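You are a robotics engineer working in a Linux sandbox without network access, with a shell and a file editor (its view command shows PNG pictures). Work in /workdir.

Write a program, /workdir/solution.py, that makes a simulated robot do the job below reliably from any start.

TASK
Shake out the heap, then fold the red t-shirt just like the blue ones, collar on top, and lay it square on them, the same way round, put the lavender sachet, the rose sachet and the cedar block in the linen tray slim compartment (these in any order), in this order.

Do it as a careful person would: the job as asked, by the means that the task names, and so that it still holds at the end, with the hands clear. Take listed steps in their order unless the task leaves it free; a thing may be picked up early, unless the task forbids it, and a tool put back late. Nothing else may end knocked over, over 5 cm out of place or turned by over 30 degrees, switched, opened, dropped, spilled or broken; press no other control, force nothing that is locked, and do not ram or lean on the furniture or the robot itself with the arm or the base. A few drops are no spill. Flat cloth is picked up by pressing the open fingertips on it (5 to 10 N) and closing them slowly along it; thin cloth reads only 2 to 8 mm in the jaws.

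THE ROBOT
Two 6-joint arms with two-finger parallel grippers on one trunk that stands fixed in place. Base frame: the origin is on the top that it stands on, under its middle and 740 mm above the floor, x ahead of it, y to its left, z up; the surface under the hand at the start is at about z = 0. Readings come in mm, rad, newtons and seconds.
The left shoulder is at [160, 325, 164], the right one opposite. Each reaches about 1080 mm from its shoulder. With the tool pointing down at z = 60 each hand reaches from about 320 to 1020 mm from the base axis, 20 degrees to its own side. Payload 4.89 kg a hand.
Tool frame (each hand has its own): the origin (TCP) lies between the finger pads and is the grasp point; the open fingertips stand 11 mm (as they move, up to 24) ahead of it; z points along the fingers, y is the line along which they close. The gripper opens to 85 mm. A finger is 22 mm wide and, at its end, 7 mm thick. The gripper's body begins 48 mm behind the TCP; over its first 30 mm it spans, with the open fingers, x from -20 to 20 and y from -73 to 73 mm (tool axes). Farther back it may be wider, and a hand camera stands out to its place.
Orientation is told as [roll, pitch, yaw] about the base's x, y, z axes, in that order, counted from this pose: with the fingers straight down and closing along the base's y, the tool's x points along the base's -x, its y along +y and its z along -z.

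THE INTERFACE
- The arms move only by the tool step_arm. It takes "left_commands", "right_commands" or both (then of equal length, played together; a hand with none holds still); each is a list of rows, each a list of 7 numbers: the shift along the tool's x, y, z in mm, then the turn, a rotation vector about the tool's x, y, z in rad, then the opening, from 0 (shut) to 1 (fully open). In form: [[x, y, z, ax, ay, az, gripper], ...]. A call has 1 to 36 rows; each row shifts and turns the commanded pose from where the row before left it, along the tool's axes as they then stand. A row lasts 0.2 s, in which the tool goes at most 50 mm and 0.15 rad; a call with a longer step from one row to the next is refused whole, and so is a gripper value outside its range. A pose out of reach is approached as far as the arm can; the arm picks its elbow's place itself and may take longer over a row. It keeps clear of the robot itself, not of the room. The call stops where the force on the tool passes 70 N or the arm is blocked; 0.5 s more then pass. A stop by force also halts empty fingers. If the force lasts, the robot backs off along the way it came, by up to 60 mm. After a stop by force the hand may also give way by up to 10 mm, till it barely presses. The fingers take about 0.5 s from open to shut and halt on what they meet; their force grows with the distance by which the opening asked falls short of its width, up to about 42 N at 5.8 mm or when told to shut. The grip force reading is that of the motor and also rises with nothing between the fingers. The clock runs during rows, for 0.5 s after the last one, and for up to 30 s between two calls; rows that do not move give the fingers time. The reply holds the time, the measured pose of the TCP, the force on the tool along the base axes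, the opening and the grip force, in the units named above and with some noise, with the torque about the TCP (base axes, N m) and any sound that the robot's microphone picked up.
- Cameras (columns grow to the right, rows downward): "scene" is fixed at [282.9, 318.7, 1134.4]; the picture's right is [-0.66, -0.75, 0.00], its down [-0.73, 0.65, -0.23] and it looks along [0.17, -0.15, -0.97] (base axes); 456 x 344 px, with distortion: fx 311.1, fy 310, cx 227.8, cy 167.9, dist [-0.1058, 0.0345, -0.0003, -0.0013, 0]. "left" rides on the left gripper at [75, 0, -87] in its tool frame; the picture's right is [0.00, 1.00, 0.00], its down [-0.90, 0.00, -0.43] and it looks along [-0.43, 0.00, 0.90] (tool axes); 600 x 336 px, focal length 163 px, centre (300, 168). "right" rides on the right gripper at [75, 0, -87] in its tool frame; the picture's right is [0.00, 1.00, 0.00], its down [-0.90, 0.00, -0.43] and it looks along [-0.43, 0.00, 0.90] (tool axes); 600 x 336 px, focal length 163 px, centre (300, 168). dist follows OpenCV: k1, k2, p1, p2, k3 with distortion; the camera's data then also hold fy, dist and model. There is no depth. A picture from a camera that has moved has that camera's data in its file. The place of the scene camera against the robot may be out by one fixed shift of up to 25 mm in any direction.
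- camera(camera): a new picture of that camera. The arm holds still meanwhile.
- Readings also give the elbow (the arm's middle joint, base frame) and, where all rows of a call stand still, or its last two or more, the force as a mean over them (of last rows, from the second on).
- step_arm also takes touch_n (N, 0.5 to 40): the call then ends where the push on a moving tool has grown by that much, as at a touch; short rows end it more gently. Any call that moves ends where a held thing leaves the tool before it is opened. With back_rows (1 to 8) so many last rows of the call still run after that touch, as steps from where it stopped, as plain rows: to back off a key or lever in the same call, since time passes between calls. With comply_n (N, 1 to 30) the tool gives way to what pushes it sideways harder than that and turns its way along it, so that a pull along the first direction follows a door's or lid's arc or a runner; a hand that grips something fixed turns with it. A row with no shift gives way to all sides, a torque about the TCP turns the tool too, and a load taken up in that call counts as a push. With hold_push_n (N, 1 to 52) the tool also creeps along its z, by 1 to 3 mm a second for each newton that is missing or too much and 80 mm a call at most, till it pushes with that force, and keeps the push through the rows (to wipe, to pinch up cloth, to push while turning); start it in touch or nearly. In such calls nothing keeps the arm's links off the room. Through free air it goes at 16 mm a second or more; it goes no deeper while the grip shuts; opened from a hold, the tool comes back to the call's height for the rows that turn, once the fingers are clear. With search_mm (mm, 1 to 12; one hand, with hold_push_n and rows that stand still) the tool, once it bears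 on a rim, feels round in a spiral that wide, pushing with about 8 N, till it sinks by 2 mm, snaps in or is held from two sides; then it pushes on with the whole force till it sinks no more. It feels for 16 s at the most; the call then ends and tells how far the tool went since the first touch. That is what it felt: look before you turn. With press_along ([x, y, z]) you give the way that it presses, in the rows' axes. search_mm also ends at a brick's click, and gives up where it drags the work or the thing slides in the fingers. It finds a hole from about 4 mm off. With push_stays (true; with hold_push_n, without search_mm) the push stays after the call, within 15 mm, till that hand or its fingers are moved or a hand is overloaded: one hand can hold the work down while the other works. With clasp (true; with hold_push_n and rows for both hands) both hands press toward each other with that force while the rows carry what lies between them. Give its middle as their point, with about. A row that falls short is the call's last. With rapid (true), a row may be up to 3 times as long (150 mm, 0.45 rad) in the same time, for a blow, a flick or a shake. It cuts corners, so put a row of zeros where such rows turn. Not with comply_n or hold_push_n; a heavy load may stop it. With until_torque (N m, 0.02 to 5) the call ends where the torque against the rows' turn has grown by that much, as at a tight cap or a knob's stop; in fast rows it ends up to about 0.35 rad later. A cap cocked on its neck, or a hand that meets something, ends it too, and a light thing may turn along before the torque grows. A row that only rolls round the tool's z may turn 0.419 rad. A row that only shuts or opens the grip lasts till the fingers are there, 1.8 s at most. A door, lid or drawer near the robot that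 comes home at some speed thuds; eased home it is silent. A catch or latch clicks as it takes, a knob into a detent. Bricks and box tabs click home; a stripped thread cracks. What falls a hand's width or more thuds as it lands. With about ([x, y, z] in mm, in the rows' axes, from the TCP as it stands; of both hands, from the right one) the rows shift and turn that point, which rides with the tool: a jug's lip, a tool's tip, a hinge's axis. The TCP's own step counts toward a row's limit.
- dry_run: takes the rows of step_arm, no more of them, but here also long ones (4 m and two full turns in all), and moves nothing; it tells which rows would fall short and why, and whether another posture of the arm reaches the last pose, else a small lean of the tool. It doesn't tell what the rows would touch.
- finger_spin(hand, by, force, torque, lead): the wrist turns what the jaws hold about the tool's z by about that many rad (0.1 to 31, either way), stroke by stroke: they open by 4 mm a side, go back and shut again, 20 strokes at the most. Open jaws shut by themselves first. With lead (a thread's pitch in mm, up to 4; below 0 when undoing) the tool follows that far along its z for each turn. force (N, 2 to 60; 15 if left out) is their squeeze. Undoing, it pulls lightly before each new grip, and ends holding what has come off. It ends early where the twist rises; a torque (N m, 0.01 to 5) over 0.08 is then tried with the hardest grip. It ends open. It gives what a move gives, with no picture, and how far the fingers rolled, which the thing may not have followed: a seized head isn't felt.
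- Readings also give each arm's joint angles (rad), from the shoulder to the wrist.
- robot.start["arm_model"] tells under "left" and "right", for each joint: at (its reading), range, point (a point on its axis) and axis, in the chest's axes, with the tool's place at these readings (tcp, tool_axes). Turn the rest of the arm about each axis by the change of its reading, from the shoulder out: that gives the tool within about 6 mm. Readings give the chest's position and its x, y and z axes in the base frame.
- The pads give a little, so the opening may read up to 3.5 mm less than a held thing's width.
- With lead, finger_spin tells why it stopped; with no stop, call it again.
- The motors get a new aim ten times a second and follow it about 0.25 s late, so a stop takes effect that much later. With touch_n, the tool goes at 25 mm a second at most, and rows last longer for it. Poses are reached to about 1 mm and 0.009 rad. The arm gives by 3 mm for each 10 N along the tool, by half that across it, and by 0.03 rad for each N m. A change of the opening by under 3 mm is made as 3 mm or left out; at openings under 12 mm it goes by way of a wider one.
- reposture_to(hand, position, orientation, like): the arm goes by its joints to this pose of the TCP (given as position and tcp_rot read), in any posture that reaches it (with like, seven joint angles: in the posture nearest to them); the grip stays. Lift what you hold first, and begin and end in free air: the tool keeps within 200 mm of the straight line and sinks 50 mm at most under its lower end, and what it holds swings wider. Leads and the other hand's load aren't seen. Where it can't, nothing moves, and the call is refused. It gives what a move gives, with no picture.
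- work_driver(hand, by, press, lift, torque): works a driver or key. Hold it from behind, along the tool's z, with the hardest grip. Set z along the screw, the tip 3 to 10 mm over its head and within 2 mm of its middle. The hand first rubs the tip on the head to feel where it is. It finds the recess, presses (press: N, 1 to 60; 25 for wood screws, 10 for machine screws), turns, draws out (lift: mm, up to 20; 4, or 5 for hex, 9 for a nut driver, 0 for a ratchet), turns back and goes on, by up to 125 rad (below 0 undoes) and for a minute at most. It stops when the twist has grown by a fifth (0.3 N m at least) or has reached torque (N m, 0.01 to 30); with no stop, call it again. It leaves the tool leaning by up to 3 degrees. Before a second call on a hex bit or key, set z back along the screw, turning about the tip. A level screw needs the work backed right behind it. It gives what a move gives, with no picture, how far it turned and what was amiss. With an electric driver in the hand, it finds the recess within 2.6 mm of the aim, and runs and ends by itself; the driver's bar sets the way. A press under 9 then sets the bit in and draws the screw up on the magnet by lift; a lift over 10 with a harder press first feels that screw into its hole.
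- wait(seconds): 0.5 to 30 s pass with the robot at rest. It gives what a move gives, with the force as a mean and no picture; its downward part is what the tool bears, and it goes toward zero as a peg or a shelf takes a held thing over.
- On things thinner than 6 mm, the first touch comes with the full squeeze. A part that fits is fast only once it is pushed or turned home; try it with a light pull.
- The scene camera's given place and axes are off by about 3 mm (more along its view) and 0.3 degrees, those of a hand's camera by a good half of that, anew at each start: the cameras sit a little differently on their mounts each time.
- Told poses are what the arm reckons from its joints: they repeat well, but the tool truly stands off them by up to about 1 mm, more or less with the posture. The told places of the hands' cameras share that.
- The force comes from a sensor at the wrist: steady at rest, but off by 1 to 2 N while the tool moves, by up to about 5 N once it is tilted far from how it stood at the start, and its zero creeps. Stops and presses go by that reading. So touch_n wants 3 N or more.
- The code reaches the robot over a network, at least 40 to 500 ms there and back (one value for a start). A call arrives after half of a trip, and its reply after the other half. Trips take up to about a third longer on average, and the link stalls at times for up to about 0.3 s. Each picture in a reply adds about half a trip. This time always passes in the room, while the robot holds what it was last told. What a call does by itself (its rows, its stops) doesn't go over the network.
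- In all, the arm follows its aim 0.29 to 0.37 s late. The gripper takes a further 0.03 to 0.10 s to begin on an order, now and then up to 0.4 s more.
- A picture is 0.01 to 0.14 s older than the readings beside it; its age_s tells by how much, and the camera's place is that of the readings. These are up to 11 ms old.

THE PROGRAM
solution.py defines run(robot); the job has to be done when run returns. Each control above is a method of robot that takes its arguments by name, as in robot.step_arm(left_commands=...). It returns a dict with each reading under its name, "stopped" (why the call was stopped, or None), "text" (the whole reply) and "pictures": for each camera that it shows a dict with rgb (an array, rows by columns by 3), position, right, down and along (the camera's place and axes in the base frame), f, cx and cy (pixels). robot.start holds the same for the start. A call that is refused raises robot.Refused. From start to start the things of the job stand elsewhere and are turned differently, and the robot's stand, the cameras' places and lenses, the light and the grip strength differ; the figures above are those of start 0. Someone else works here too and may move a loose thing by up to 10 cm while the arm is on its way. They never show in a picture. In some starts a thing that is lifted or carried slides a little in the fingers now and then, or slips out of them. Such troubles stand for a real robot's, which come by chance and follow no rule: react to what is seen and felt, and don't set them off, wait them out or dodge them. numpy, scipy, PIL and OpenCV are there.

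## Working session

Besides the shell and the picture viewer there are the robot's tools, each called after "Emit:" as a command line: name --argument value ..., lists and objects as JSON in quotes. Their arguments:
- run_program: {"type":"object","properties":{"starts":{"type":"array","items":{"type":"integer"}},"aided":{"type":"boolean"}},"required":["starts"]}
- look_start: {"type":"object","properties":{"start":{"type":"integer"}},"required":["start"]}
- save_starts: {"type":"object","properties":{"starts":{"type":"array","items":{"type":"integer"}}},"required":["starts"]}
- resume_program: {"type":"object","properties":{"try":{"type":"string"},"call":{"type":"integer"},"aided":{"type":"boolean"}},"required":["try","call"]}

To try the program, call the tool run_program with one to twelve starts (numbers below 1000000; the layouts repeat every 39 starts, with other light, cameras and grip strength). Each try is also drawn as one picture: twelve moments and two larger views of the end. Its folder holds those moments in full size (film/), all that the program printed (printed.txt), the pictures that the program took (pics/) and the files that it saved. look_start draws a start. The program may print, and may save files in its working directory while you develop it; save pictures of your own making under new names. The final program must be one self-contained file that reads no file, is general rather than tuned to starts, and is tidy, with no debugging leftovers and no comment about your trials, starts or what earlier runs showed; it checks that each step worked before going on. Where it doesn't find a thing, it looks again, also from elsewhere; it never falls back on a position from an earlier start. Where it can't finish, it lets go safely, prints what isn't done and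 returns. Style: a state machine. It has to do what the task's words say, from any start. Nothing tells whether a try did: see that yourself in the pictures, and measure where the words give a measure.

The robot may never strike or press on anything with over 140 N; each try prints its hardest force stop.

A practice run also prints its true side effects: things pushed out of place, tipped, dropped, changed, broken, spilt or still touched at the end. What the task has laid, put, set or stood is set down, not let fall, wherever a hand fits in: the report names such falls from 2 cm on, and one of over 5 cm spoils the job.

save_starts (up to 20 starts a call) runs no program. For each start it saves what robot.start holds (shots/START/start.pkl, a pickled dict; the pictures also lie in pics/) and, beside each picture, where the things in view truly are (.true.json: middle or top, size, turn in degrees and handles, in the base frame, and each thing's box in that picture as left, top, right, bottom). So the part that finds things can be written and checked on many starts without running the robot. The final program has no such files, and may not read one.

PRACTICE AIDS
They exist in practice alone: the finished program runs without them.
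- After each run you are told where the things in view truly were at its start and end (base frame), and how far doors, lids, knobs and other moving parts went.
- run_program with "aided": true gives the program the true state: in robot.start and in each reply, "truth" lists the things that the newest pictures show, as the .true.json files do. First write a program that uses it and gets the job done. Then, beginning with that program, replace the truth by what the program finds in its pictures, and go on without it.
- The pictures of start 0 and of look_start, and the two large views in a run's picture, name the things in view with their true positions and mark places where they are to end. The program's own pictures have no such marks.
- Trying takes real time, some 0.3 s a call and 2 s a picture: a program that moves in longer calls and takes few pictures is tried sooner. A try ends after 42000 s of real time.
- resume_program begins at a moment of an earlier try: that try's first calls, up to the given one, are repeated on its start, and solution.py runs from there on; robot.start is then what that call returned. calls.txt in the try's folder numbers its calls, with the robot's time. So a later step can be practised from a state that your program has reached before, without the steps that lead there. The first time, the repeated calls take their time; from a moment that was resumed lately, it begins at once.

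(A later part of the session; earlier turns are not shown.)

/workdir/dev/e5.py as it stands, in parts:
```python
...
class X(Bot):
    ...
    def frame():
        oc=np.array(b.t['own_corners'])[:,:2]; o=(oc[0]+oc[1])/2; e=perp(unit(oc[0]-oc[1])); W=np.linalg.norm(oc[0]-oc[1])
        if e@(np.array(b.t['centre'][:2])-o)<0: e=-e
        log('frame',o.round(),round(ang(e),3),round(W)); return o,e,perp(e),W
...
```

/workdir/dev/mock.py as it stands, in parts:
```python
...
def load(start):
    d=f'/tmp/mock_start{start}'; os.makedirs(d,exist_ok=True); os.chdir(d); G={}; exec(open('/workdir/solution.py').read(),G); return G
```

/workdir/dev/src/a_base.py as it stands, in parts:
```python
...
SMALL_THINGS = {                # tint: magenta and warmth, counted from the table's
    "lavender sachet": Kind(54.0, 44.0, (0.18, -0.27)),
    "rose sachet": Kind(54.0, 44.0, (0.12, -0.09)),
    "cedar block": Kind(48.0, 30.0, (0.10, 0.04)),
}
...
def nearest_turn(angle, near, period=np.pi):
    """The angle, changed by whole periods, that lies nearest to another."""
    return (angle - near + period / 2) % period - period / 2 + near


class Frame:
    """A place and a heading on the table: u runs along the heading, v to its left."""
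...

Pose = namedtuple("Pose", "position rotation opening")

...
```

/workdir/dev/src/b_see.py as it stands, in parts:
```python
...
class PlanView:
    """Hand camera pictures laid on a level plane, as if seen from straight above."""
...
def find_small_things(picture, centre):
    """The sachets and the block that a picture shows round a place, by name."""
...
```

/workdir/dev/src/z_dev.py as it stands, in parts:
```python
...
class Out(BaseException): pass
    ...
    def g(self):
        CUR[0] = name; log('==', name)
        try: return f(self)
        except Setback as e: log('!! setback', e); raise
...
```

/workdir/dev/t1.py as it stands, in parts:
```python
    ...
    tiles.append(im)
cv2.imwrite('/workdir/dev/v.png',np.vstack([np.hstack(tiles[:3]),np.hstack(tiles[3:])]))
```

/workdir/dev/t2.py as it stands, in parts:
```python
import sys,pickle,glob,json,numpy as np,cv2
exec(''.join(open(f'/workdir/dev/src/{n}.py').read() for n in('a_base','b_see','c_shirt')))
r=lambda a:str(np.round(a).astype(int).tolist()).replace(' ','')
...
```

Emit:
run_program --starts '[40,42,43,44,46,49,51,55,57,60,63,76]' --aided true

```text
start 40: the program ran to its end; ended at 85 s after 63 calls; force stops 0; side effects: none; picture: runs/010_start40/film.png
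truly, at the start (base frame, mm): red t-shirt middle [334.0, -100.0, 32.0], its own corners (two of the hem, then the upper outer ends) [[405.0, -65.0, 1.0], [341.0, -100.0, 1.0], [250.0, -28.0, 1.0], [414.0, -150.0, 1.0]], the middle of its top edge [248.0, -111.0, 5.0], 21% lying open; lavender sachet middle [786.0, 246.0, 10.0], turned -98.0 degrees; linen tray slim compartment top [666.0, 309.0, 6.0], turned 88.0 degrees; rose sachet middle [767.0, 324.0, 10.0], turned 76.0 degrees; cedar block middle [762.0, 428.0, 10.0], turned 171.0 degrees; folded blue t-shirt middle [487.0, 310.0, 37.0], turned 89.0 degrees; folded blue t-shirt middle [489.0, 320.0, 16.0], turned 87.0 degrees; linen tray middle [527.0, 314.0, 11.0], turned 88.0 degrees
truly, at the end (base frame, mm): red t-shirt middle [334.0, -100.0, 32.0], its own corners (two of the hem, then the upper outer ends) [[405.0, -65.0, 1.0], [341.0, -100.0, 1.0], [250.0, -28.0, 1.0], [414.0, -150.0, 1.0]], the middle of its top edge [248.0, -111.0, 5.0], 21% lying open; lavender sachet middle [666.0, 298.0, 16.0], turned -91.0 degrees; linen tray slim compartment top [666.0, 309.0, 6.0], turned 88.0 degrees; rose sachet middle [664.0, 230.0, 16.0], turned -3.0 degrees; cedar block middle [667.0, 367.0, 16.0], turned 88.0 degrees; folded blue t-shirt middle [487.0, 310.0, 37.0], turned 89.0 degrees; linen tray middle [527.0, 314.0, 11.0], turned 88.0 degrees; folded blue t-shirt middle [489.0, 320.0, 16.0], turned 87.0 degrees

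start 42: the program ran to its end; ended at 281 s after 230 calls; force stops 0; side effects: none; picture: runs/010_start42/film.png
truly, at the start (base frame, mm): red t-shirt middle [282.0, 271.0, 32.0], its own corners (two of the hem, then the upper outer ends) [[353.0, 308.0, 1.0], [290.0, 271.0, 1.0], [197.0, 341.0, 1.0], [364.0, 223.0, 1.0]], the middle of its top edge [196.0, 258.0, 5.0], 21% lying open; lavender sachet middle [730.0, 452.0, 10.0], turned 128.0 degrees; linen tray slim compartment top [601.0, 543.0, 6.0], turned 85.0 degrees; rose sachet middle [720.0, 593.0, 10.0], turned -55.0 degrees; cedar block middle [759.0, 713.0, 10.0], turned -169.0 degrees; folded blue t-shirt middle [423.0, 554.0, 37.0], turned 86.0 degrees; folded blue t-shirt middle [425.0, 566.0, 16.0], turned 83.0 degrees; linen tray middle [463.0, 555.0, 11.0], turned 85.0 degrees
truly, at the end (base frame, mm): red t-shirt middle [282.0, 271.0, 32.0], its own corners (two of the hem, then the upper outer ends) [[353.0, 308.0, 1.0], [290.0, 271.0, 1.0], [197.0, 341.0, 1.0], [364.0, 223.0, 1.0]], the middle of its top edge [196.0, 258.0, 5.0], 21% lying open; lavender sachet middle [593.0, 457.0, 16.0], turned 85.0 degrees; linen tray slim compartment top [601.0, 540.0, 6.0], turned 84.0 degrees; rose sachet middle [599.0, 523.0, 16.0], turned -95.0 degrees; cedar block middle [591.0, 459.0, 35.0], turned -96.0 degrees; folded blue t-shirt middle [424.0, 552.0, 37.0], turned 86.0 degrees; folded blue t-shirt middle [426.0, 565.0, 16.0], turned 83.0 degrees; linen tray middle [463.0, 554.0, 11.0], turned 84.0 degrees; nougat bar middle [525.0, -545.0, 9.0], turned -177.0 degrees
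Setback (put the sachets and the block in the slim compartment): the fingers missed the rose sachet.
Setback (put the sachets and the block in the slim compartment): the lavender sachet is not in sight.
Setback (put the sachets and the block in the slim compartment): the lavender sachet is not in sight.
Setback (put the sachets and the block in the slim compartment): the lavender sachet is not in sight.
Setback (put the sachets and the block in the slim compartment): the lavender sachet is not in sight.
Setback (put the sachets and the block in the slim compartment): the lavender sachet is not in sight.
Setback (put the sachets and the block in the slim compartment): the lavender sachet is not in sight.
Setback (put the sachets and the block in the slim compartment): the lavender sachet is not in sight.
Setback (put the sachets and the block in the slim compartment): the lavender sachet is not in sight.
Setback (put the sachets and the block in the slim compartment): the lavender sachet is not in sight.
Setback (put the sachets and the block in the slim compartment): the lavender sachet is not in sight.
Not done: put the sachets and the block in the slim compartment.

start 43: the program ran to its end; ended at 118 s after 59 calls; force stops 0; side effects: none; picture: runs/010_start43/film.png
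truly, at the start (base frame, mm): red t-shirt middle [299.0, 57.0, 32.0], its own corners (two of the hem, then the upper outer ends) [[378.0, 64.0, 1.0], [306.0, 53.0, 1.0], [246.0, 153.0, 1.0], [357.0, -18.0, 1.0]], the middle of its top edge [215.0, 76.0, 5.0], 21% lying open; lavender sachet middle [831.0, 307.0, 10.0], turned 129.0 degrees; linen tray slim compartment top [717.0, 371.0, 6.0], turned 81.0 degrees; rose sachet middle [837.0, 422.0, 10.0], turned -66.0 degrees; cedar block middle [827.0, 505.0, 10.0], turned -8.0 degrees; folded blue t-shirt middle [540.0, 394.0, 37.0], turned 82.0 degrees; folded blue t-shirt middle [543.0, 408.0, 16.0], turned 79.0 degrees; linen tray middle [580.0, 393.0, 11.0], turned 81.0 degrees
truly, at the end (base frame, mm): red t-shirt middle [299.0, 57.0, 32.0], its own corners (two of the hem, then the upper outer ends) [[378.0, 64.0, 1.0], [306.0, 53.0, 1.0], [246.0, 153.0, 1.0], [357.0, -18.0, 1.0]], the middle of its top edge [215.0, 76.0, 5.0], 21% lying open; lavender sachet middle [705.0, 288.0, 16.0], turned 81.0 degrees; linen tray slim compartment top [717.0, 371.0, 6.0], turned 81.0 degrees; rose sachet middle [716.0, 359.0, 16.0], turned -99.0 degrees; cedar block middle [727.0, 428.0, 16.0], turned 81.0 degrees; folded blue t-shirt middle [540.0, 394.0, 37.0], turned 82.0 degrees; linen tray middle [580.0, 393.0, 11.0], turned 81.0 degrees; folded blue t-shirt middle [543.0, 408.0, 16.0], turned 79.0 degrees

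start 44: the program ran to its end; ended at 101 s after 63 calls; force stops 0; side effects: none; picture: runs/010_start44/film.png
truly, at the start (base frame, mm): red t-shirt middle [409.0, 103.0, 32.0], its own corners (two of the hem, then the upper outer ends) [[488.0, 106.0, 1.0], [416.0, 99.0, 1.0], [361.0, 202.0, 1.0], [463.0, 25.0, 1.0]], the middle of its top edge [325.0, 126.0, 5.0], 20% lying open; lavender sachet middle [821.0, 373.0, 10.0], turned 3.0 degrees; linen tray slim compartment top [692.0, 394.0, 6.0], turned 90.0 degrees; rose sachet middle [837.0, 286.0, 10.0], turned 145.0 degrees; cedar block middle [839.0, 506.0, 10.0], turned 69.0 degrees; folded blue t-shirt middle [514.0, 388.0, 37.0], turned 92.0 degrees; folded blue t-shirt middle [515.0, 396.0, 16.0], turned 89.0 degrees; linen tray middle [553.0, 393.0, 11.0], turned 90.0 degrees
truly, at the end (base frame, mm): red t-shirt middle [409.0, 103.0, 32.0], its own corners (two of the hem, then the upper outer ends) [[488.0, 106.0, 1.0], [416.0, 99.0, 1.0], [361.0, 202.0, 1.0], [463.0, 25.0, 1.0]], the middle of its top edge [325.0, 126.0, 5.0], 20% lying open; lavender sachet middle [690.0, 315.0, 16.0], turned 90.0 degrees; linen tray slim compartment top [692.0, 394.0, 6.0], turned 90.0 degrees; rose sachet middle [692.0, 387.0, 16.0], turned 89.0 degrees; cedar block middle [691.0, 458.0, 16.0], turned 90.0 degrees; folded blue t-shirt middle [514.0, 388.0, 37.0], turned 92.0 degrees; linen tray middle [553.0, 393.0, 11.0], turned 90.0 degrees; folded blue t-shirt middle [515.0, 396.0, 16.0], turned 89.0 degrees

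start 46: the program ran to its end; ended at 98 s after 63 calls; force stops 0; side effects: none; picture: runs/010_start46/film.png
truly, at the start (base frame, mm): red t-shirt middle [276.0, -98.0, 32.0], its own corners (two of the hem, then the upper outer ends) [[354.0, -87.0, 1.0], [283.0, -101.0, 1.0], [219.0, -3.0, 1.0], [336.0, -170.0, 1.0]], the middle of its top edge [190.0, -81.0, 5.0], 21% lying open; lavender sachet middle [763.0, 298.0, 10.0], turned -166.0 degrees; linen tray slim compartment top [582.0, 219.0, 6.0], turned 94.0 degrees; rose sachet middle [680.0, 239.0, 10.0], turned 94.0 degrees; cedar block middle [676.0, 328.0, 10.0], turned 60.0 degrees; folded blue t-shirt middle [404.0, 202.0, 37.0], turned 95.0 degrees; folded blue t-shirt middle [402.0, 207.0, 16.0], turned 93.0 degrees; linen tray middle [443.0, 209.0, 11.0], turned 94.0 degrees
truly, at the end (base frame, mm): red t-shirt middle [276.0, -98.0, 32.0], its own corners (two of the hem, then the upper outer ends) [[354.0, -87.0, 1.0], [283.0, -101.0, 1.0], [219.0, -3.0, 1.0], [336.0, -170.0, 1.0]], the middle of its top edge [190.0, -81.0, 5.0], 21% lying open; lavender sachet middle [574.0, 283.0, 16.0], turned -86.0 degrees; linen tray slim compartment top [582.0, 219.0, 6.0], turned 94.0 degrees; rose sachet middle [586.0, 143.0, 16.0], turned 94.0 degrees; cedar block middle [579.0, 211.0, 16.0], turned 94.0 degrees; folded blue t-shirt middle [404.0, 202.0, 37.0], turned 95.0 degrees; linen tray middle [443.0, 209.0, 11.0], turned 94.0 degrees; folded blue t-shirt middle [402.0, 207.0, 16.0], turned 93.0 degrees

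start 49: the program ran to its end; ended at 303 s after 221 calls; force stops 0; side effects: none; picture: runs/010_start49/film.png
truly, at the start (base frame, mm): red t-shirt middle [263.0, -124.0, 32.0], its own corners (two of the hem, then the upper outer ends) [[342.0, -132.0, 1.0], [269.0, -128.0, 1.0], [229.0, -18.0, 1.0], [305.0, -208.0, 1.0]], the middle of its top edge [183.0, -88.0, 5.0], 21% lying open; lavender sachet middle [739.0, 169.0, 10.0], turned -98.0 degrees; linen tray slim compartment top [578.0, 234.0, 6.0], turned 89.0 degrees; rose sachet middle [753.0, 317.0, 10.0], turned -71.0 degrees; cedar block middle [667.0, 353.0, 10.0], turned 166.0 degrees; folded blue t-shirt middle [400.0, 232.0, 37.0], turned 90.0 degrees; folded blue t-shirt middle [401.0, 242.0, 16.0], turned 87.0 degrees; linen tray middle [439.0, 237.0, 11.0], turned 89.0 degrees
truly, at the end (base frame, mm): red t-shirt middle [263.0, -124.0, 32.0], its own corners (two of the hem, then the upper outer ends) [[342.0, -132.0, 1.0], [269.0, -128.0, 1.0], [229.0, -18.0, 1.0], [305.0, -208.0, 1.0]], the middle of its top edge [183.0, -88.0, 5.0], 21% lying open; lavender sachet middle [577.0, 214.0, 16.0], turned -91.0 degrees; linen tray slim compartment top [578.0, 234.0, 6.0], turned 89.0 degrees; rose sachet middle [578.0, 287.0, 16.0], turned -90.0 degrees; cedar block middle [581.0, 149.0, 16.0], turned 89.0 degrees; folded blue t-shirt middle [400.0, 232.0, 37.0], turned 90.0 degrees; folded blue t-shirt middle [401.0, 242.0, 16.0], turned 87.0 degrees; linen tray middle [439.0, 237.0, 11.0], turned 89.0 degrees
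Setback (put the sachets and the block in the slim compartment): the lavender sachet is not in sight.
Setback (put the sachets and the block in the slim compartment): the lavender sachet is not in sight.
Setback (put the sachets and the block in the slim compartment): the lavender sachet is not in sight.
Setback (put the sachets and the block in the slim compartment): the lavender sachet is not in sight.
Setback (put the sachets and the block in the slim compartment): the lavender sachet is not in sight.
Setback (put the sachets and the block in the slim compartment): the lavender sachet is not in sight.
Setback (put the sachets and the block in the slim compartment): the lavender sachet is not in sight.
Setback (put the sachets and the block in the slim compartment): the lavender sachet is not in sight.
Setback (put the sachets and the block in the slim compartment): the lavender sachet is not in sight.
Setback (put the sachets and the block in the slim compartment): the lavender sachet is not in sight.
Setback (put the sachets and the block in the slim compartment): the lavender sachet is not in sight.
Not done: put the sachets and the block in the slim compartment.

start 51: the program ran to its end; ended at 283 s after 225 calls; force stops 0; side effects: none; picture: runs/010_start51/film.png
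truly, at the start (base frame, mm): red t-shirt middle [334.0, 58.0, 32.0], its own corners (two of the hem, then the upper outer ends) [[413.0, 46.0, 1.0], [340.0, 54.0, 1.0], [307.0, 166.0, 1.0], [372.0, -28.0, 1.0]], the middle of its top edge [257.0, 98.0, 5.0], 21% lying open; lavender sachet middle [781.0, 269.0, 10.0], turned 61.0 degrees; linen tray slim compartment top [616.0, 325.0, 6.0], turned 92.0 degrees; rose sachet middle [717.0, 411.0, 10.0], turned 90.0 degrees; cedar block middle [697.0, 495.0, 10.0], turned 170.0 degrees; folded blue t-shirt middle [438.0, 314.0, 37.0], turned 93.0 degrees; folded blue t-shirt middle [437.0, 321.0, 16.0], turned 90.0 degrees; linen tray middle [477.0, 320.0, 11.0], turned 92.0 degrees
truly, at the end (base frame, mm): red t-shirt middle [334.0, 58.0, 32.0], its own corners (two of the hem, then the upper outer ends) [[413.0, 46.0, 1.0], [340.0, 54.0, 1.0], [307.0, 166.0, 1.0], [372.0, -28.0, 1.0]], the middle of its top edge [257.0, 98.0, 5.0], 21% lying open; lavender sachet middle [615.0, 313.0, 16.0], turned 92.0 degrees; linen tray slim compartment top [616.0, 325.0, 6.0], turned 92.0 degrees; rose sachet middle [618.0, 242.0, 16.0], turned 92.0 degrees; cedar block middle [612.0, 382.0, 16.0], turned 91.0 degrees; folded blue t-shirt middle [438.0, 314.0, 37.0], turned 93.0 degrees; folded blue t-shirt middle [437.0, 321.0, 16.0], turned 90.0 degrees; linen tray middle [477.0, 320.0, 11.0], turned 92.0 degrees
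Setback (put the sachets and the block in the slim compartment): the cedar block is not where it was.
Setback (put the sachets and the block in the slim compartment): the lavender sachet is not in sight.
Setback (put the sachets and the block in the slim compartment): the lavender sachet is not in sight.
Setback (put the sachets and the block in the slim compartment): the lavender sachet is not in sight.
Setback (put the sachets and the block in the slim compartment): the lavender sachet is not in sight.
Setback (put the sachets and the block in the slim compartment): the lavender sachet is not in sight.
Setback (put the sachets and the block in the slim compartment): the lavender sachet is not in sight.
Setback (put the sachets and the block in the slim compartment): the lavender sachet is not in sight.
Setback (put the sachets and the block in the slim compartment): the lavender sachet is not in sight.
Setback (put the sachets and the block in the slim compartment): the lavender sachet is not in sight.
Setback (put the sachets and the block in the slim compartment): the lavender sachet is not in sight.
Not done: put the sachets and the block in the slim compartment.

start 55: the program ran to its end; ended at 93 s after 65 calls; force stops 0; side effects: none; picture: runs/010_start55/film.png
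truly, at the start (base frame, mm): red t-shirt middle [407.0, -14.0, 32.0], its own corners (two of the hem, then the upper outer ends) [[485.0, -2.0, 1.0], [414.0, -16.0, 1.0], [349.0, 81.0, 1.0], [468.0, -85.0, 1.0]], the middle of its top edge [321.0, 2.0, 5.0], 20% lying open; lavender sachet middle [810.0, 286.0, 10.0], turned -135.0 degrees; linen tray slim compartment top [655.0, 266.0, 6.0], turned 79.0 degrees; rose sachet middle [790.0, 406.0, 10.0], turned 103.0 degrees; cedar block middle [801.0, 478.0, 10.0], turned 94.0 degrees; folded blue t-shirt middle [479.0, 296.0, 37.0], turned 80.0 degrees; folded blue t-shirt middle [482.0, 308.0, 16.0], turned 77.0 degrees; linen tray middle [518.0, 293.0, 11.0], turned 79.0 degrees
truly, at the end (base frame, mm): red t-shirt middle [407.0, -14.0, 32.0], its own corners (two of the hem, then the upper outer ends) [[485.0, -2.0, 1.0], [414.0, -16.0, 1.0], [349.0, 81.0, 1.0], [468.0, -85.0, 1.0]], the middle of its top edge [321.0, 2.0, 5.0], 20% lying open; lavender sachet middle [640.0, 189.0, 16.0], turned -100.0 degrees; linen tray slim compartment top [655.0, 266.0, 6.0], turned 79.0 degrees; rose sachet middle [653.0, 255.0, 16.0], turned 169.0 degrees; cedar block middle [664.0, 324.0, 16.0], turned 79.0 degrees; folded blue t-shirt middle [479.0, 296.0, 37.0], turned 80.0 degrees; linen tray middle [518.0, 293.0, 11.0], turned 79.0 degrees; folded blue t-shirt middle [482.0, 308.0, 16.0], turned 77.0 degrees

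start 57: the program ran to its end; ended at 92 s after 61 calls; force stops 0; side effects: none; picture: runs/010_start57/film.png
truly, at the start (base frame, mm): red t-shirt middle [310.0, -99.0, 32.0], its own corners (two of the hem, then the upper outer ends) [[389.0, -96.0, 1.0], [316.0, -103.0, 1.0], [262.0, 1.0, 1.0], [363.0, -177.0, 1.0]], the middle of its top edge [226.0, -75.0, 5.0], 21% lying open; lavender sachet middle [822.0, 197.0, 10.0], turned -148.0 degrees; linen tray slim compartment top [669.0, 196.0, 6.0], turned 72.0 degrees; rose sachet middle [812.0, 305.0, 10.0], turned 131.0 degrees; cedar block middle [800.0, 411.0, 10.0], turned -161.0 degrees; folded blue t-shirt middle [498.0, 246.0, 37.0], turned 73.0 degrees; folded blue t-shirt middle [503.0, 253.0, 16.0], turned 71.0 degrees; linen tray middle [537.0, 239.0, 11.0], turned 72.0 degrees
truly, at the end (base frame, mm): red t-shirt middle [310.0, -99.0, 32.0], its own corners (two of the hem, then the upper outer ends) [[389.0, -96.0, 1.0], [316.0, -103.0, 1.0], [262.0, 1.0, 1.0], [363.0, -177.0, 1.0]], the middle of its top edge [226.0, -75.0, 5.0], 21% lying open; lavender sachet middle [643.0, 115.0, 16.0], turned -108.0 degrees; linen tray slim compartment top [669.0, 195.0, 6.0], turned 72.0 degrees; rose sachet middle [665.0, 184.0, 16.0], turned 72.0 degrees; cedar block middle [685.0, 250.0, 16.0], turned -108.0 degrees; folded blue t-shirt middle [498.0, 246.0, 37.0], turned 73.0 degrees; linen tray middle [537.0, 239.0, 11.0], turned 72.0 degrees; folded blue t-shirt middle [503.0, 253.0, 16.0], turned 70.0 degrees

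start 60: the program ran to its end; ended at 267 s after 155 calls; force stops 0; side effects: none; picture: runs/010_start60/film.png
truly, at the start (base frame, mm): red t-shirt middle [351.0, -32.0, 32.0], its own corners (two of the hem, then the upper outer ends) [[429.0, -46.0, 1.0], [357.0, -37.0, 1.0], [326.0, 75.0, 1.0], [387.0, -120.0, 1.0]], the middle of its top edge [275.0, 9.0, 5.0], 20% lying open; lavender sachet middle [733.0, 317.0, 10.0], turned -125.0 degrees; linen tray slim compartment top [601.0, 251.0, 6.0], turned 83.0 degrees; rose sachet middle [757.0, 453.0, 10.0], turned -164.0 degrees; cedar block middle [641.0, 465.0, 10.0], turned 101.0 degrees
truly, at the end (base frame, mm): red t-shirt middle [351.0, -32.0, 32.0], its own corners (two of the hem, then the upper outer ends) [[429.0, -46.0, 1.0], [357.0, -37.0, 1.0], [326.0, 75.0, 1.0], [387.0, -120.0, 1.0]], the middle of its top edge [275.0, 9.0, 5.0], 20% lying open; lavender sachet middle [590.0, 174.0, 16.0], turned -97.0 degrees; linen tray slim compartment top [601.0, 251.0, 6.0], turned 83.0 degrees; rose sachet middle [607.0, 315.0, 16.0], turned -95.0 degrees; cedar block middle [597.0, 243.0, 16.0], turned 84.0 degrees; linen tray middle [463.0, 268.0, 11.0], turned 83.0 degrees; folded blue t-shirt middle [424.0, 268.0, 37.0], turned 84.0 degrees; folded blue t-shirt middle [426.0, 281.0, 16.0], turned 82.0 degrees
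Setback (put the sachets and the block in the slim compartment): the lavender sachet is not where it was.
Setback (put the sachets and the block in the slim compartment): the lavender sachet is not where it was.
Setback (put the sachets and the block in the slim compartment): the lavender sachet is not where it was.
Setback (put the sachets and the block in the slim compartment): a finger came down on something.
Setback (put the sachets and the block in the slim compartment): the lavender sachet is not where it was.
Setback (put the sachets and the block in the slim compartment): a finger came down on something.
Setback (put the sachets and the block in the slim compartment): a finger came down on something.
Setback (put the sachets and the block in the slim compartment): a finger came down on something.
Setback (put the sachets and the block in the slim compartment): a finger came down on something.
Setback (put the sachets and the block in the slim compartment): the lavender sachet is not where it was.
Setback (put the sachets and the block in the slim compartment): a finger came down on something.
Not done: put the sachets and the block in the slim compartment.

start 63: the program ran to its end; ended at 98 s after 63 calls; force stops 0; side effects: none; picture: runs/010_start63/film.png
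truly, at the start (base frame, mm): red t-shirt middle [400.0, -2.0, 32.0], its own corners (two of the hem, then the upper outer ends) [[477.0, -20.0, 1.0], [405.0, -7.0, 1.0], [379.0, 106.0, 1.0], [431.0, -91.0, 1.0]], the middle of its top edge [325.0, 43.0, 5.0], 21% lying open; lavender sachet middle [872.0, 262.0, 10.0], turned 97.0 degrees; linen tray slim compartment top [721.0, 409.0, 6.0], turned 103.0 degrees; rose sachet middle [848.0, 396.0, 10.0], turned 79.0 degrees; cedar block middle [849.0, 497.0, 10.0], turned -163.0 degrees; folded blue t-shirt middle [549.0, 363.0, 37.0], turned 104.0 degrees; folded blue t-shirt middle [546.0, 365.0, 16.0], turned 102.0 degrees; linen tray middle [586.0, 377.0, 11.0], turned 103.0 degrees
truly, at the end (base frame, mm): red t-shirt middle [400.0, -2.0, 32.0], its own corners (two of the hem, then the upper outer ends) [[477.0, -20.0, 1.0], [405.0, -7.0, 1.0], [379.0, 106.0, 1.0], [431.0, -91.0, 1.0]], the middle of its top edge [325.0, 43.0, 5.0], 21% lying open; lavender sachet middle [709.0, 456.0, 16.0], turned 104.0 degrees; linen tray slim compartment top [722.0, 407.0, 6.0], turned 103.0 degrees; rose sachet middle [740.0, 324.0, 16.0], turned 102.0 degrees; cedar block middle [719.0, 387.0, 16.0], turned -78.0 degrees; folded blue t-shirt middle [549.0, 363.0, 37.0], turned 104.0 degrees; linen tray middle [586.0, 376.0, 11.0], turned 103.0 degrees; folded blue t-shirt middle [547.0, 365.0, 16.0], turned 102.0 degrees

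start 76: the program ran to its end; ended at 109 s after 59 calls; force stops 0; side effects: none; picture: runs/010_start76/film.png
truly, at the start (base frame, mm): red t-shirt middle [425.0, 117.0, 32.0], its own corners (two of the hem, then the upper outer ends) [[503.0, 132.0, 1.0], [432.0, 115.0, 1.0], [363.0, 209.0, 1.0], [490.0, 48.0, 1.0]], the middle of its top edge [339.0, 129.0, 5.0], 20% lying open; lavender sachet middle [824.0, 425.0, 10.0], turned 112.0 degrees; linen tray slim compartment top [698.0, 488.0, 6.0], turned 107.0 degrees; rose sachet middle [863.0, 540.0, 10.0], turned 71.0 degrees; cedar block middle [852.0, 628.0, 10.0], turned 0.0 degrees; folded blue t-shirt middle [529.0, 432.0, 37.0], turned 108.0 degrees; folded blue t-shirt middle [526.0, 437.0, 16.0], turned 105.0 degrees; linen tray middle [565.0, 448.0, 11.0], turned 107.0 degrees
truly, at the end (base frame, mm): red t-shirt middle [425.0, 117.0, 32.0], its own corners (two of the hem, then the upper outer ends) [[503.0, 132.0, 1.0], [432.0, 115.0, 1.0], [363.0, 209.0, 1.0], [490.0, 48.0, 1.0]], the middle of its top edge [339.0, 129.0, 5.0], 20% lying open; lavender sachet middle [719.0, 411.0, 16.0], turned 106.0 degrees; linen tray slim compartment top [698.0, 488.0, 6.0], turned 107.0 degrees; rose sachet middle [698.0, 480.0, 16.0], turned 107.0 degrees; cedar block middle [677.0, 548.0, 16.0], turned -73.0 degrees; folded blue t-shirt middle [529.0, 432.0, 37.0], turned 108.0 degrees; linen tray middle [565.0, 448.0, 11.0], turned 107.0 degrees; folded blue t-shirt middle [526.0, 437.0, 16.0], turned 105.0 degrees
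```

```bash
cd /workdir; grep -v "^       " runs/010_start42/log.txt | head -90 | cut -c1-170; echo; grep -n -E "arrived False|NOTOK" runs/010_*/log.txt | grep -v touch_n | cut -c1-220 | head -20
```

```text
== survey
  t2.3 R6 n7  l[479,300,439] F[0,-1,0] w85.1 g0.1 r[410,-100,440] F[0,0,0] w85.1 g0.0  
   pic 1 left 
   pic 2 right 
== shake_out
  t6.0 R20 n12  l[341,379,321] F[0,-1,0] w85.1 g0.0 r[341,159,319] F[0,0,0] w85.1 g0.0  
   pic 3 left 
   pic 4 right 
  t8.1 R29 n4  l[423,509,289] F[0,-1,0] w85.1 g0.0  
   pic 5 left 
  t11.8 R43 n14  l[618,-75,278] F[0,-1,0] w0.0 g32.5 r[621,-205,281] F[0,0,0] w0.0 g31.8  
  t17.0 R65 n17  l[314,621,282] F[0,-1,0] w0.0 g32.4 r[308,494,284] F[0,1,0] w0.0 g31.6  
arrived True
  t18.0 R71 n1  l[317,622,253] F[0,-1,0] w0.0 g32.0 r[308,493,253] F[0,1,0] w0.0 g31.2  
arrived True
  t20.9 R83 n6  l[502,613,91] F[0,-1,0] w0.0 g32.5 r[495,482,91] F[0,1,0] w0.0 g31.4  
arrived True
  t22.0 R87 n1  l[519,610,70] F[0,-1,0] w0.0 g31.9 r[511,480,71] F[0,1,0] w0.0 g31.5  
arrived True
  t24.2 R95 n8  l[519,610,157] F[0,-1,0] w38.0 g0.1 r[509,478,133] F[0,1,-1] w38.0 g0.0  right hand out of reach, approached as far as the arm can: row 7 (row 7: joint 3 
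  t25.9 R100 n5  l[420,511,310] F[0,-1,0] w85.1 g0.0  
   pic 6 left 
== stow
  t30.5 R115 n17  r[450,-250,319] F[0,0,0] w85.1 g0.0  
  t33.7 R125 n12  l[593,540,240] F[0,-1,0] w85.1 g0.1  
   pic 7 left lav[730,452,10]y128t0 ros[720,593,10]y-55t0 ced[759,713,10]y-169t0
  t35.6 R132 n4  l[730,525,231] F[0,-1,0] w85.1 g0.1  
   pic 8 left lav[730,452,10]y128t0 ros[720,593,10]y-55t0 ced[759,713,10]y-169t0
  t37.7 R140 n5  l[717,590,70] F[0,-1,0] w85.1 g0.1  
   pic 9 left lav[730,452,10]y128t0 ros[720,593,10]y-55t0 ced[759,713,10]y-169t0
  t39.6 R147 n1  l[719,590,34] F[0,-1,0] w71.9 g0.0  
  t41.6 R153 n1 touch_n l[720,591,4] F[0,-2,0] w71.9 g0.0  
  t43.3 R159 n1  l[720,591,0] F[2,-1,4] w45.2 g0.1  
!! setback the fingers missed the rose sachet
  t44.9 R163 n1  l[720,591,1] F[0,-1,0] w54.5 g0.1 r[450,-250,319] F[0,0,0] w85.1 g0.0  
  t46.3 R167 n3  l[719,590,128] F[0,-1,0] w54.5 g0.2 r[450,-250,319] F[0,0,0] w85.1 g0.1  
== stow
  t47.3 R170 n1  r[450,-249,320] F[0,0,0] w85.1 g0.1  
  t49.1 R176 n5  l[599,538,240] F[0,0,0] w84.8 g0.1  
   pic 10 left lav[730,452,10]y128t0 ros[692,682,10]y-62t0 ced[759,713,10]y-169t0
  t51.0 R183 n3  l[729,525,229] F[0,-1,0] w84.8 g0.0  
   pic 11 left lav[730,452,10]y128t0 ros[692,682,10]y-62t0 ced[759,713,10]y-169t0
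  t53.2 R190 n6  l[729,448,71] F[0,-1,1] w84.8 g0.0  
   pic 12 left lav[730,452,10]y128t0 ros[692,682,10]y-62t0 ced[759,713,10]y-169t0
  t55.2 R197 n1  l[730,449,34] F[0,-1,1] w71.9 g0.1  
  t57.2 R203 n1 touch_n l[730,449,4] F[0,-1,0] w71.9 g0.0  
  t58.2 R207 n1  l[730,449,0] F[0,-2,1] w54.1 g31.5  
  t60.4 R216 n7  l[591,462,35] F[0,-1,0] w54.1 g32.0  
  t62.6 R228 n1 touch_n l[591,462,6] F[0,-2,1] w54.1 g31.8 NOTOK stopped in row 1 (left hand): the force on the tool changed by as much as was asked; the commanded pose n
  t63.8 R233 n1  l[591,462,8] F[0,-1,0] w62.7 g0.0  
  t65.0 R236 n2  l[591,462,58] F[0,-2,0] w62.7 g0.1  
== stow
  t65.9 R239 n1  r[450,-250,320] F[0,0,0] w85.1 g0.0  
  t67.7 R246 n5  l[600,538,240] F[0,-1,0] w85.1 g0.0  
   pic 13 left lav[594,459,16]y84t0 ros[692,682,10]y-62t0 ced[759,713,10]y-169t0
  t69.5 R253 n3  l[729,522,228] F[0,0,0] w85.1 g0.1  
   pic 14 left lav[594,459,16]y84t0 ros[692,682,10]y-62t0 ced[759,713,10]y-169t0
  t71.8 R261 n6  l[690,678,70] F[0,-1,0] w85.1 g0.1  
   pic 15 left lav[594,459,16]y84t0 ros[692,682,10]y-62t0 ced[759,713,10]y-169t0
  t73.7 R268 n1  l[693,679,34] F[0,-1,0] w71.9 g0.1  
  t75.7 R274 n1 touch_n l[693,679,4] F[1,-1,0] w71.9 g0.0  
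  t76.7 R278 n1  l[692,679,0] F[0,-1,3] w54.1 g31.4  
  t78.9 R287 n6  l[599,523,35] F[0,-1,0] w54.1 g31.7  
  t80.6 R296 n1 touch_n l[599,523,19] F[0,-1,1] w54.1 g31.4 NOTOK stopped in row 1 (left hand): the force on the tool changed by as much as was asked; the commanded pose 
  t81.6 R299 n1  l[599,523,21] F[0,-1,0] w62.7 g0.0  
  t82.8 R303 n2  l[599,522,70] F[0,-1,0] w62.7 g0.0  
== stow
  t83.8 R306 n1  r[450,-250,320] F[0,0,0] w85.1 g0.0  
  t85.3 R310 n4  l[598,534,240] F[0,-1,0] w85.1 g0.1  
   pic 16 left lav[593,457,16]y85t0 ros[599,523,16]y-95t0 ced[759,713,10]y-169t0
  t87.2 R317 n3  l[730,522,230] F[0,-2,0] w85.1 g0.1  
   pic 17 left lav[593,457,16]y85t0 ros[599,523,16]y-95t0 ced[759,713,10]y-169t0
  t89.1 R324 n4  l[745,682,229] F[0,-1,0] w85.1 g0.0  
   pic 18 left lav[593,457,16]y85t0 ros[599,523,16]y-95t0 ced[759,713,10]y-169t0
  t91.7 R333 n8  l[714,363,230] F[0,-1,0] w85.1 g0.1  
   pic 19 left lav[593,457,16]y85t0 ros[599,523,16]y-95t0 ced[759,713,10]y-169t0
  t93.8 R341 n5  l[828,513,229] F[0,-1,0] w85.1 g0.0  
   pic 20 left lav[593,457,16]y85t0 ros[599,523,16]y-95t0 ced[759,713,10]y-169t0
  t96.7 R351 n9  l[440,551,229] F[0,-1,0] w85.1 g0.1  
   pic 21 left lav[593,457,16]y85t0 ros[599,523,16]y-95t0 ced[759,713,10]y-169t0
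  t99.8 R363 n10  l[757,709,70] F[0,-1,0] w85.1 g0.0  
   pic 22 left lav[593,457,16]y85t0 ros[599,523,16]y-95t0 ced[759,713,10]y-169t0
  t101.1 R369 n1  l[757,711,34] F[0,-1,0] w66.3 g0.1  
  t103.0 R375 n1 touch_n l[758,711,4] F[0,-1,0] w66.3 g0.1  
  t104.7 R382 n1  l[757,711,0] F[0,-1,0] w47.9 g31.8  
  t107.7 R396 n11  l[592,459,36] F[0,-1,0] w47.9 g31.6  
  t109.2 R404 n1 touch_n l[592,458,26] F[0,-1,2] w47.9 g31.5 NOTOK stopped in row 1 (left hand): the force on the tool changed by as much as was asked; the commanded pose
  t110.4 R408 n1  l[592,458,27] F[0,-1,1] w56.8 g0.1  
  t111.5 R412 n2  l[592,459,77] F[0,-1,1] w56.8 g0.1  
== stow

runs/010_start55/log.txt:30:  t22.6 R83 n5  l[512,289,270] F[0,0,0] w85.2 g0.0 NOTOK left hand out of reach, approached as far as the arm can: row 5 (row 5: the arm would meet the other arm; short by 30.0 mm and 0.0
runs/010_start60/log.txt:30:  t24.6 R91 n5  l[453,261,274] F[-1,0,0] w85.2 g0.1 NOTOK left hand out of reach, approached as far as the arm can: row 5 (row 5: the arm would meet the other arm; short by 33.0 mm and 0.0
```

```bash
cd /workdir && cat > dev/t3.py <<'EOF'
import sys,pickle,glob,json,numpy as np,cv2
exec(''.join(open(f'/workdir/dev/src/{n}.py').read() for n in('a_base','b_see','c_shirt')))
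tiles=[];n=0;miss=0;errs=[]
for f in sorted(glob.glob('/workdir/runs/01[0-9]_*/p*_stow_left.pkl')):
    if int(f.split('/p')[-1][:2].strip('_'))>int(sys.argv[1]) or len(f.split('/p')[-1].split('_')[0])>2: continue
    D=pickle.load(open(f,'rb')); pic=D['pic']; eye=pic['position']
    fo=find_small_things(pic,eye[:2]+[80,0])
    for t in D['truth']:
        if t['name'] not in SMALL_THINGS: continue
        v=PlanView([pic],Frame(t['centre']),(45,45),10,.5)
        if v.seen[20:-20,20:-20].mean()<.99: continue
        n+=1; g=fo.get(t['name'])
        e=None if g is None else (*(g.frame.origin-t['centre'][:2]),np.degrees(nearest_turn(g.frame.angle-np.radians(t['yaw']),0)))
        if e: errs.append(np.abs(e))
        if e is None or max(abs(e[0]),abs(e[1]))>6 or abs(e[2])>10:
            miss+=1; im=v.rgb.clip(0,255).astype('u1').transpose(1,0,2)[::-1,::-1,::-1].copy()
            cv2.putText(im,f.split('start')[1][:7]+' '+t['name'][:3],(2,12),0,.42,(255,255,255),1)
            cv2.putText(im,str(e and np.round(e).astype(int))+' z%d'%eye[2],(2,172),0,.42,(255,255,255),1); tiles.append(im)
print(n,miss,np.percentile(errs,[50,95],axis=0).round(1))
tiles=tiles[::max(1,len(tiles)//40)][:40]
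while len(tiles)%10: tiles.append(tiles[0]*0)
if tiles: cv2.imwrite('/workdir/dev/v.png',np.vstack([np.hstack(tiles[i:i+10]) for i in range(0,len(tiles),10)]))
EOF
python3 dev/t3.py 24
```

```text
329 77 [[1.3 2.  1. ]
 [3.7 5.2 2.5]]
```

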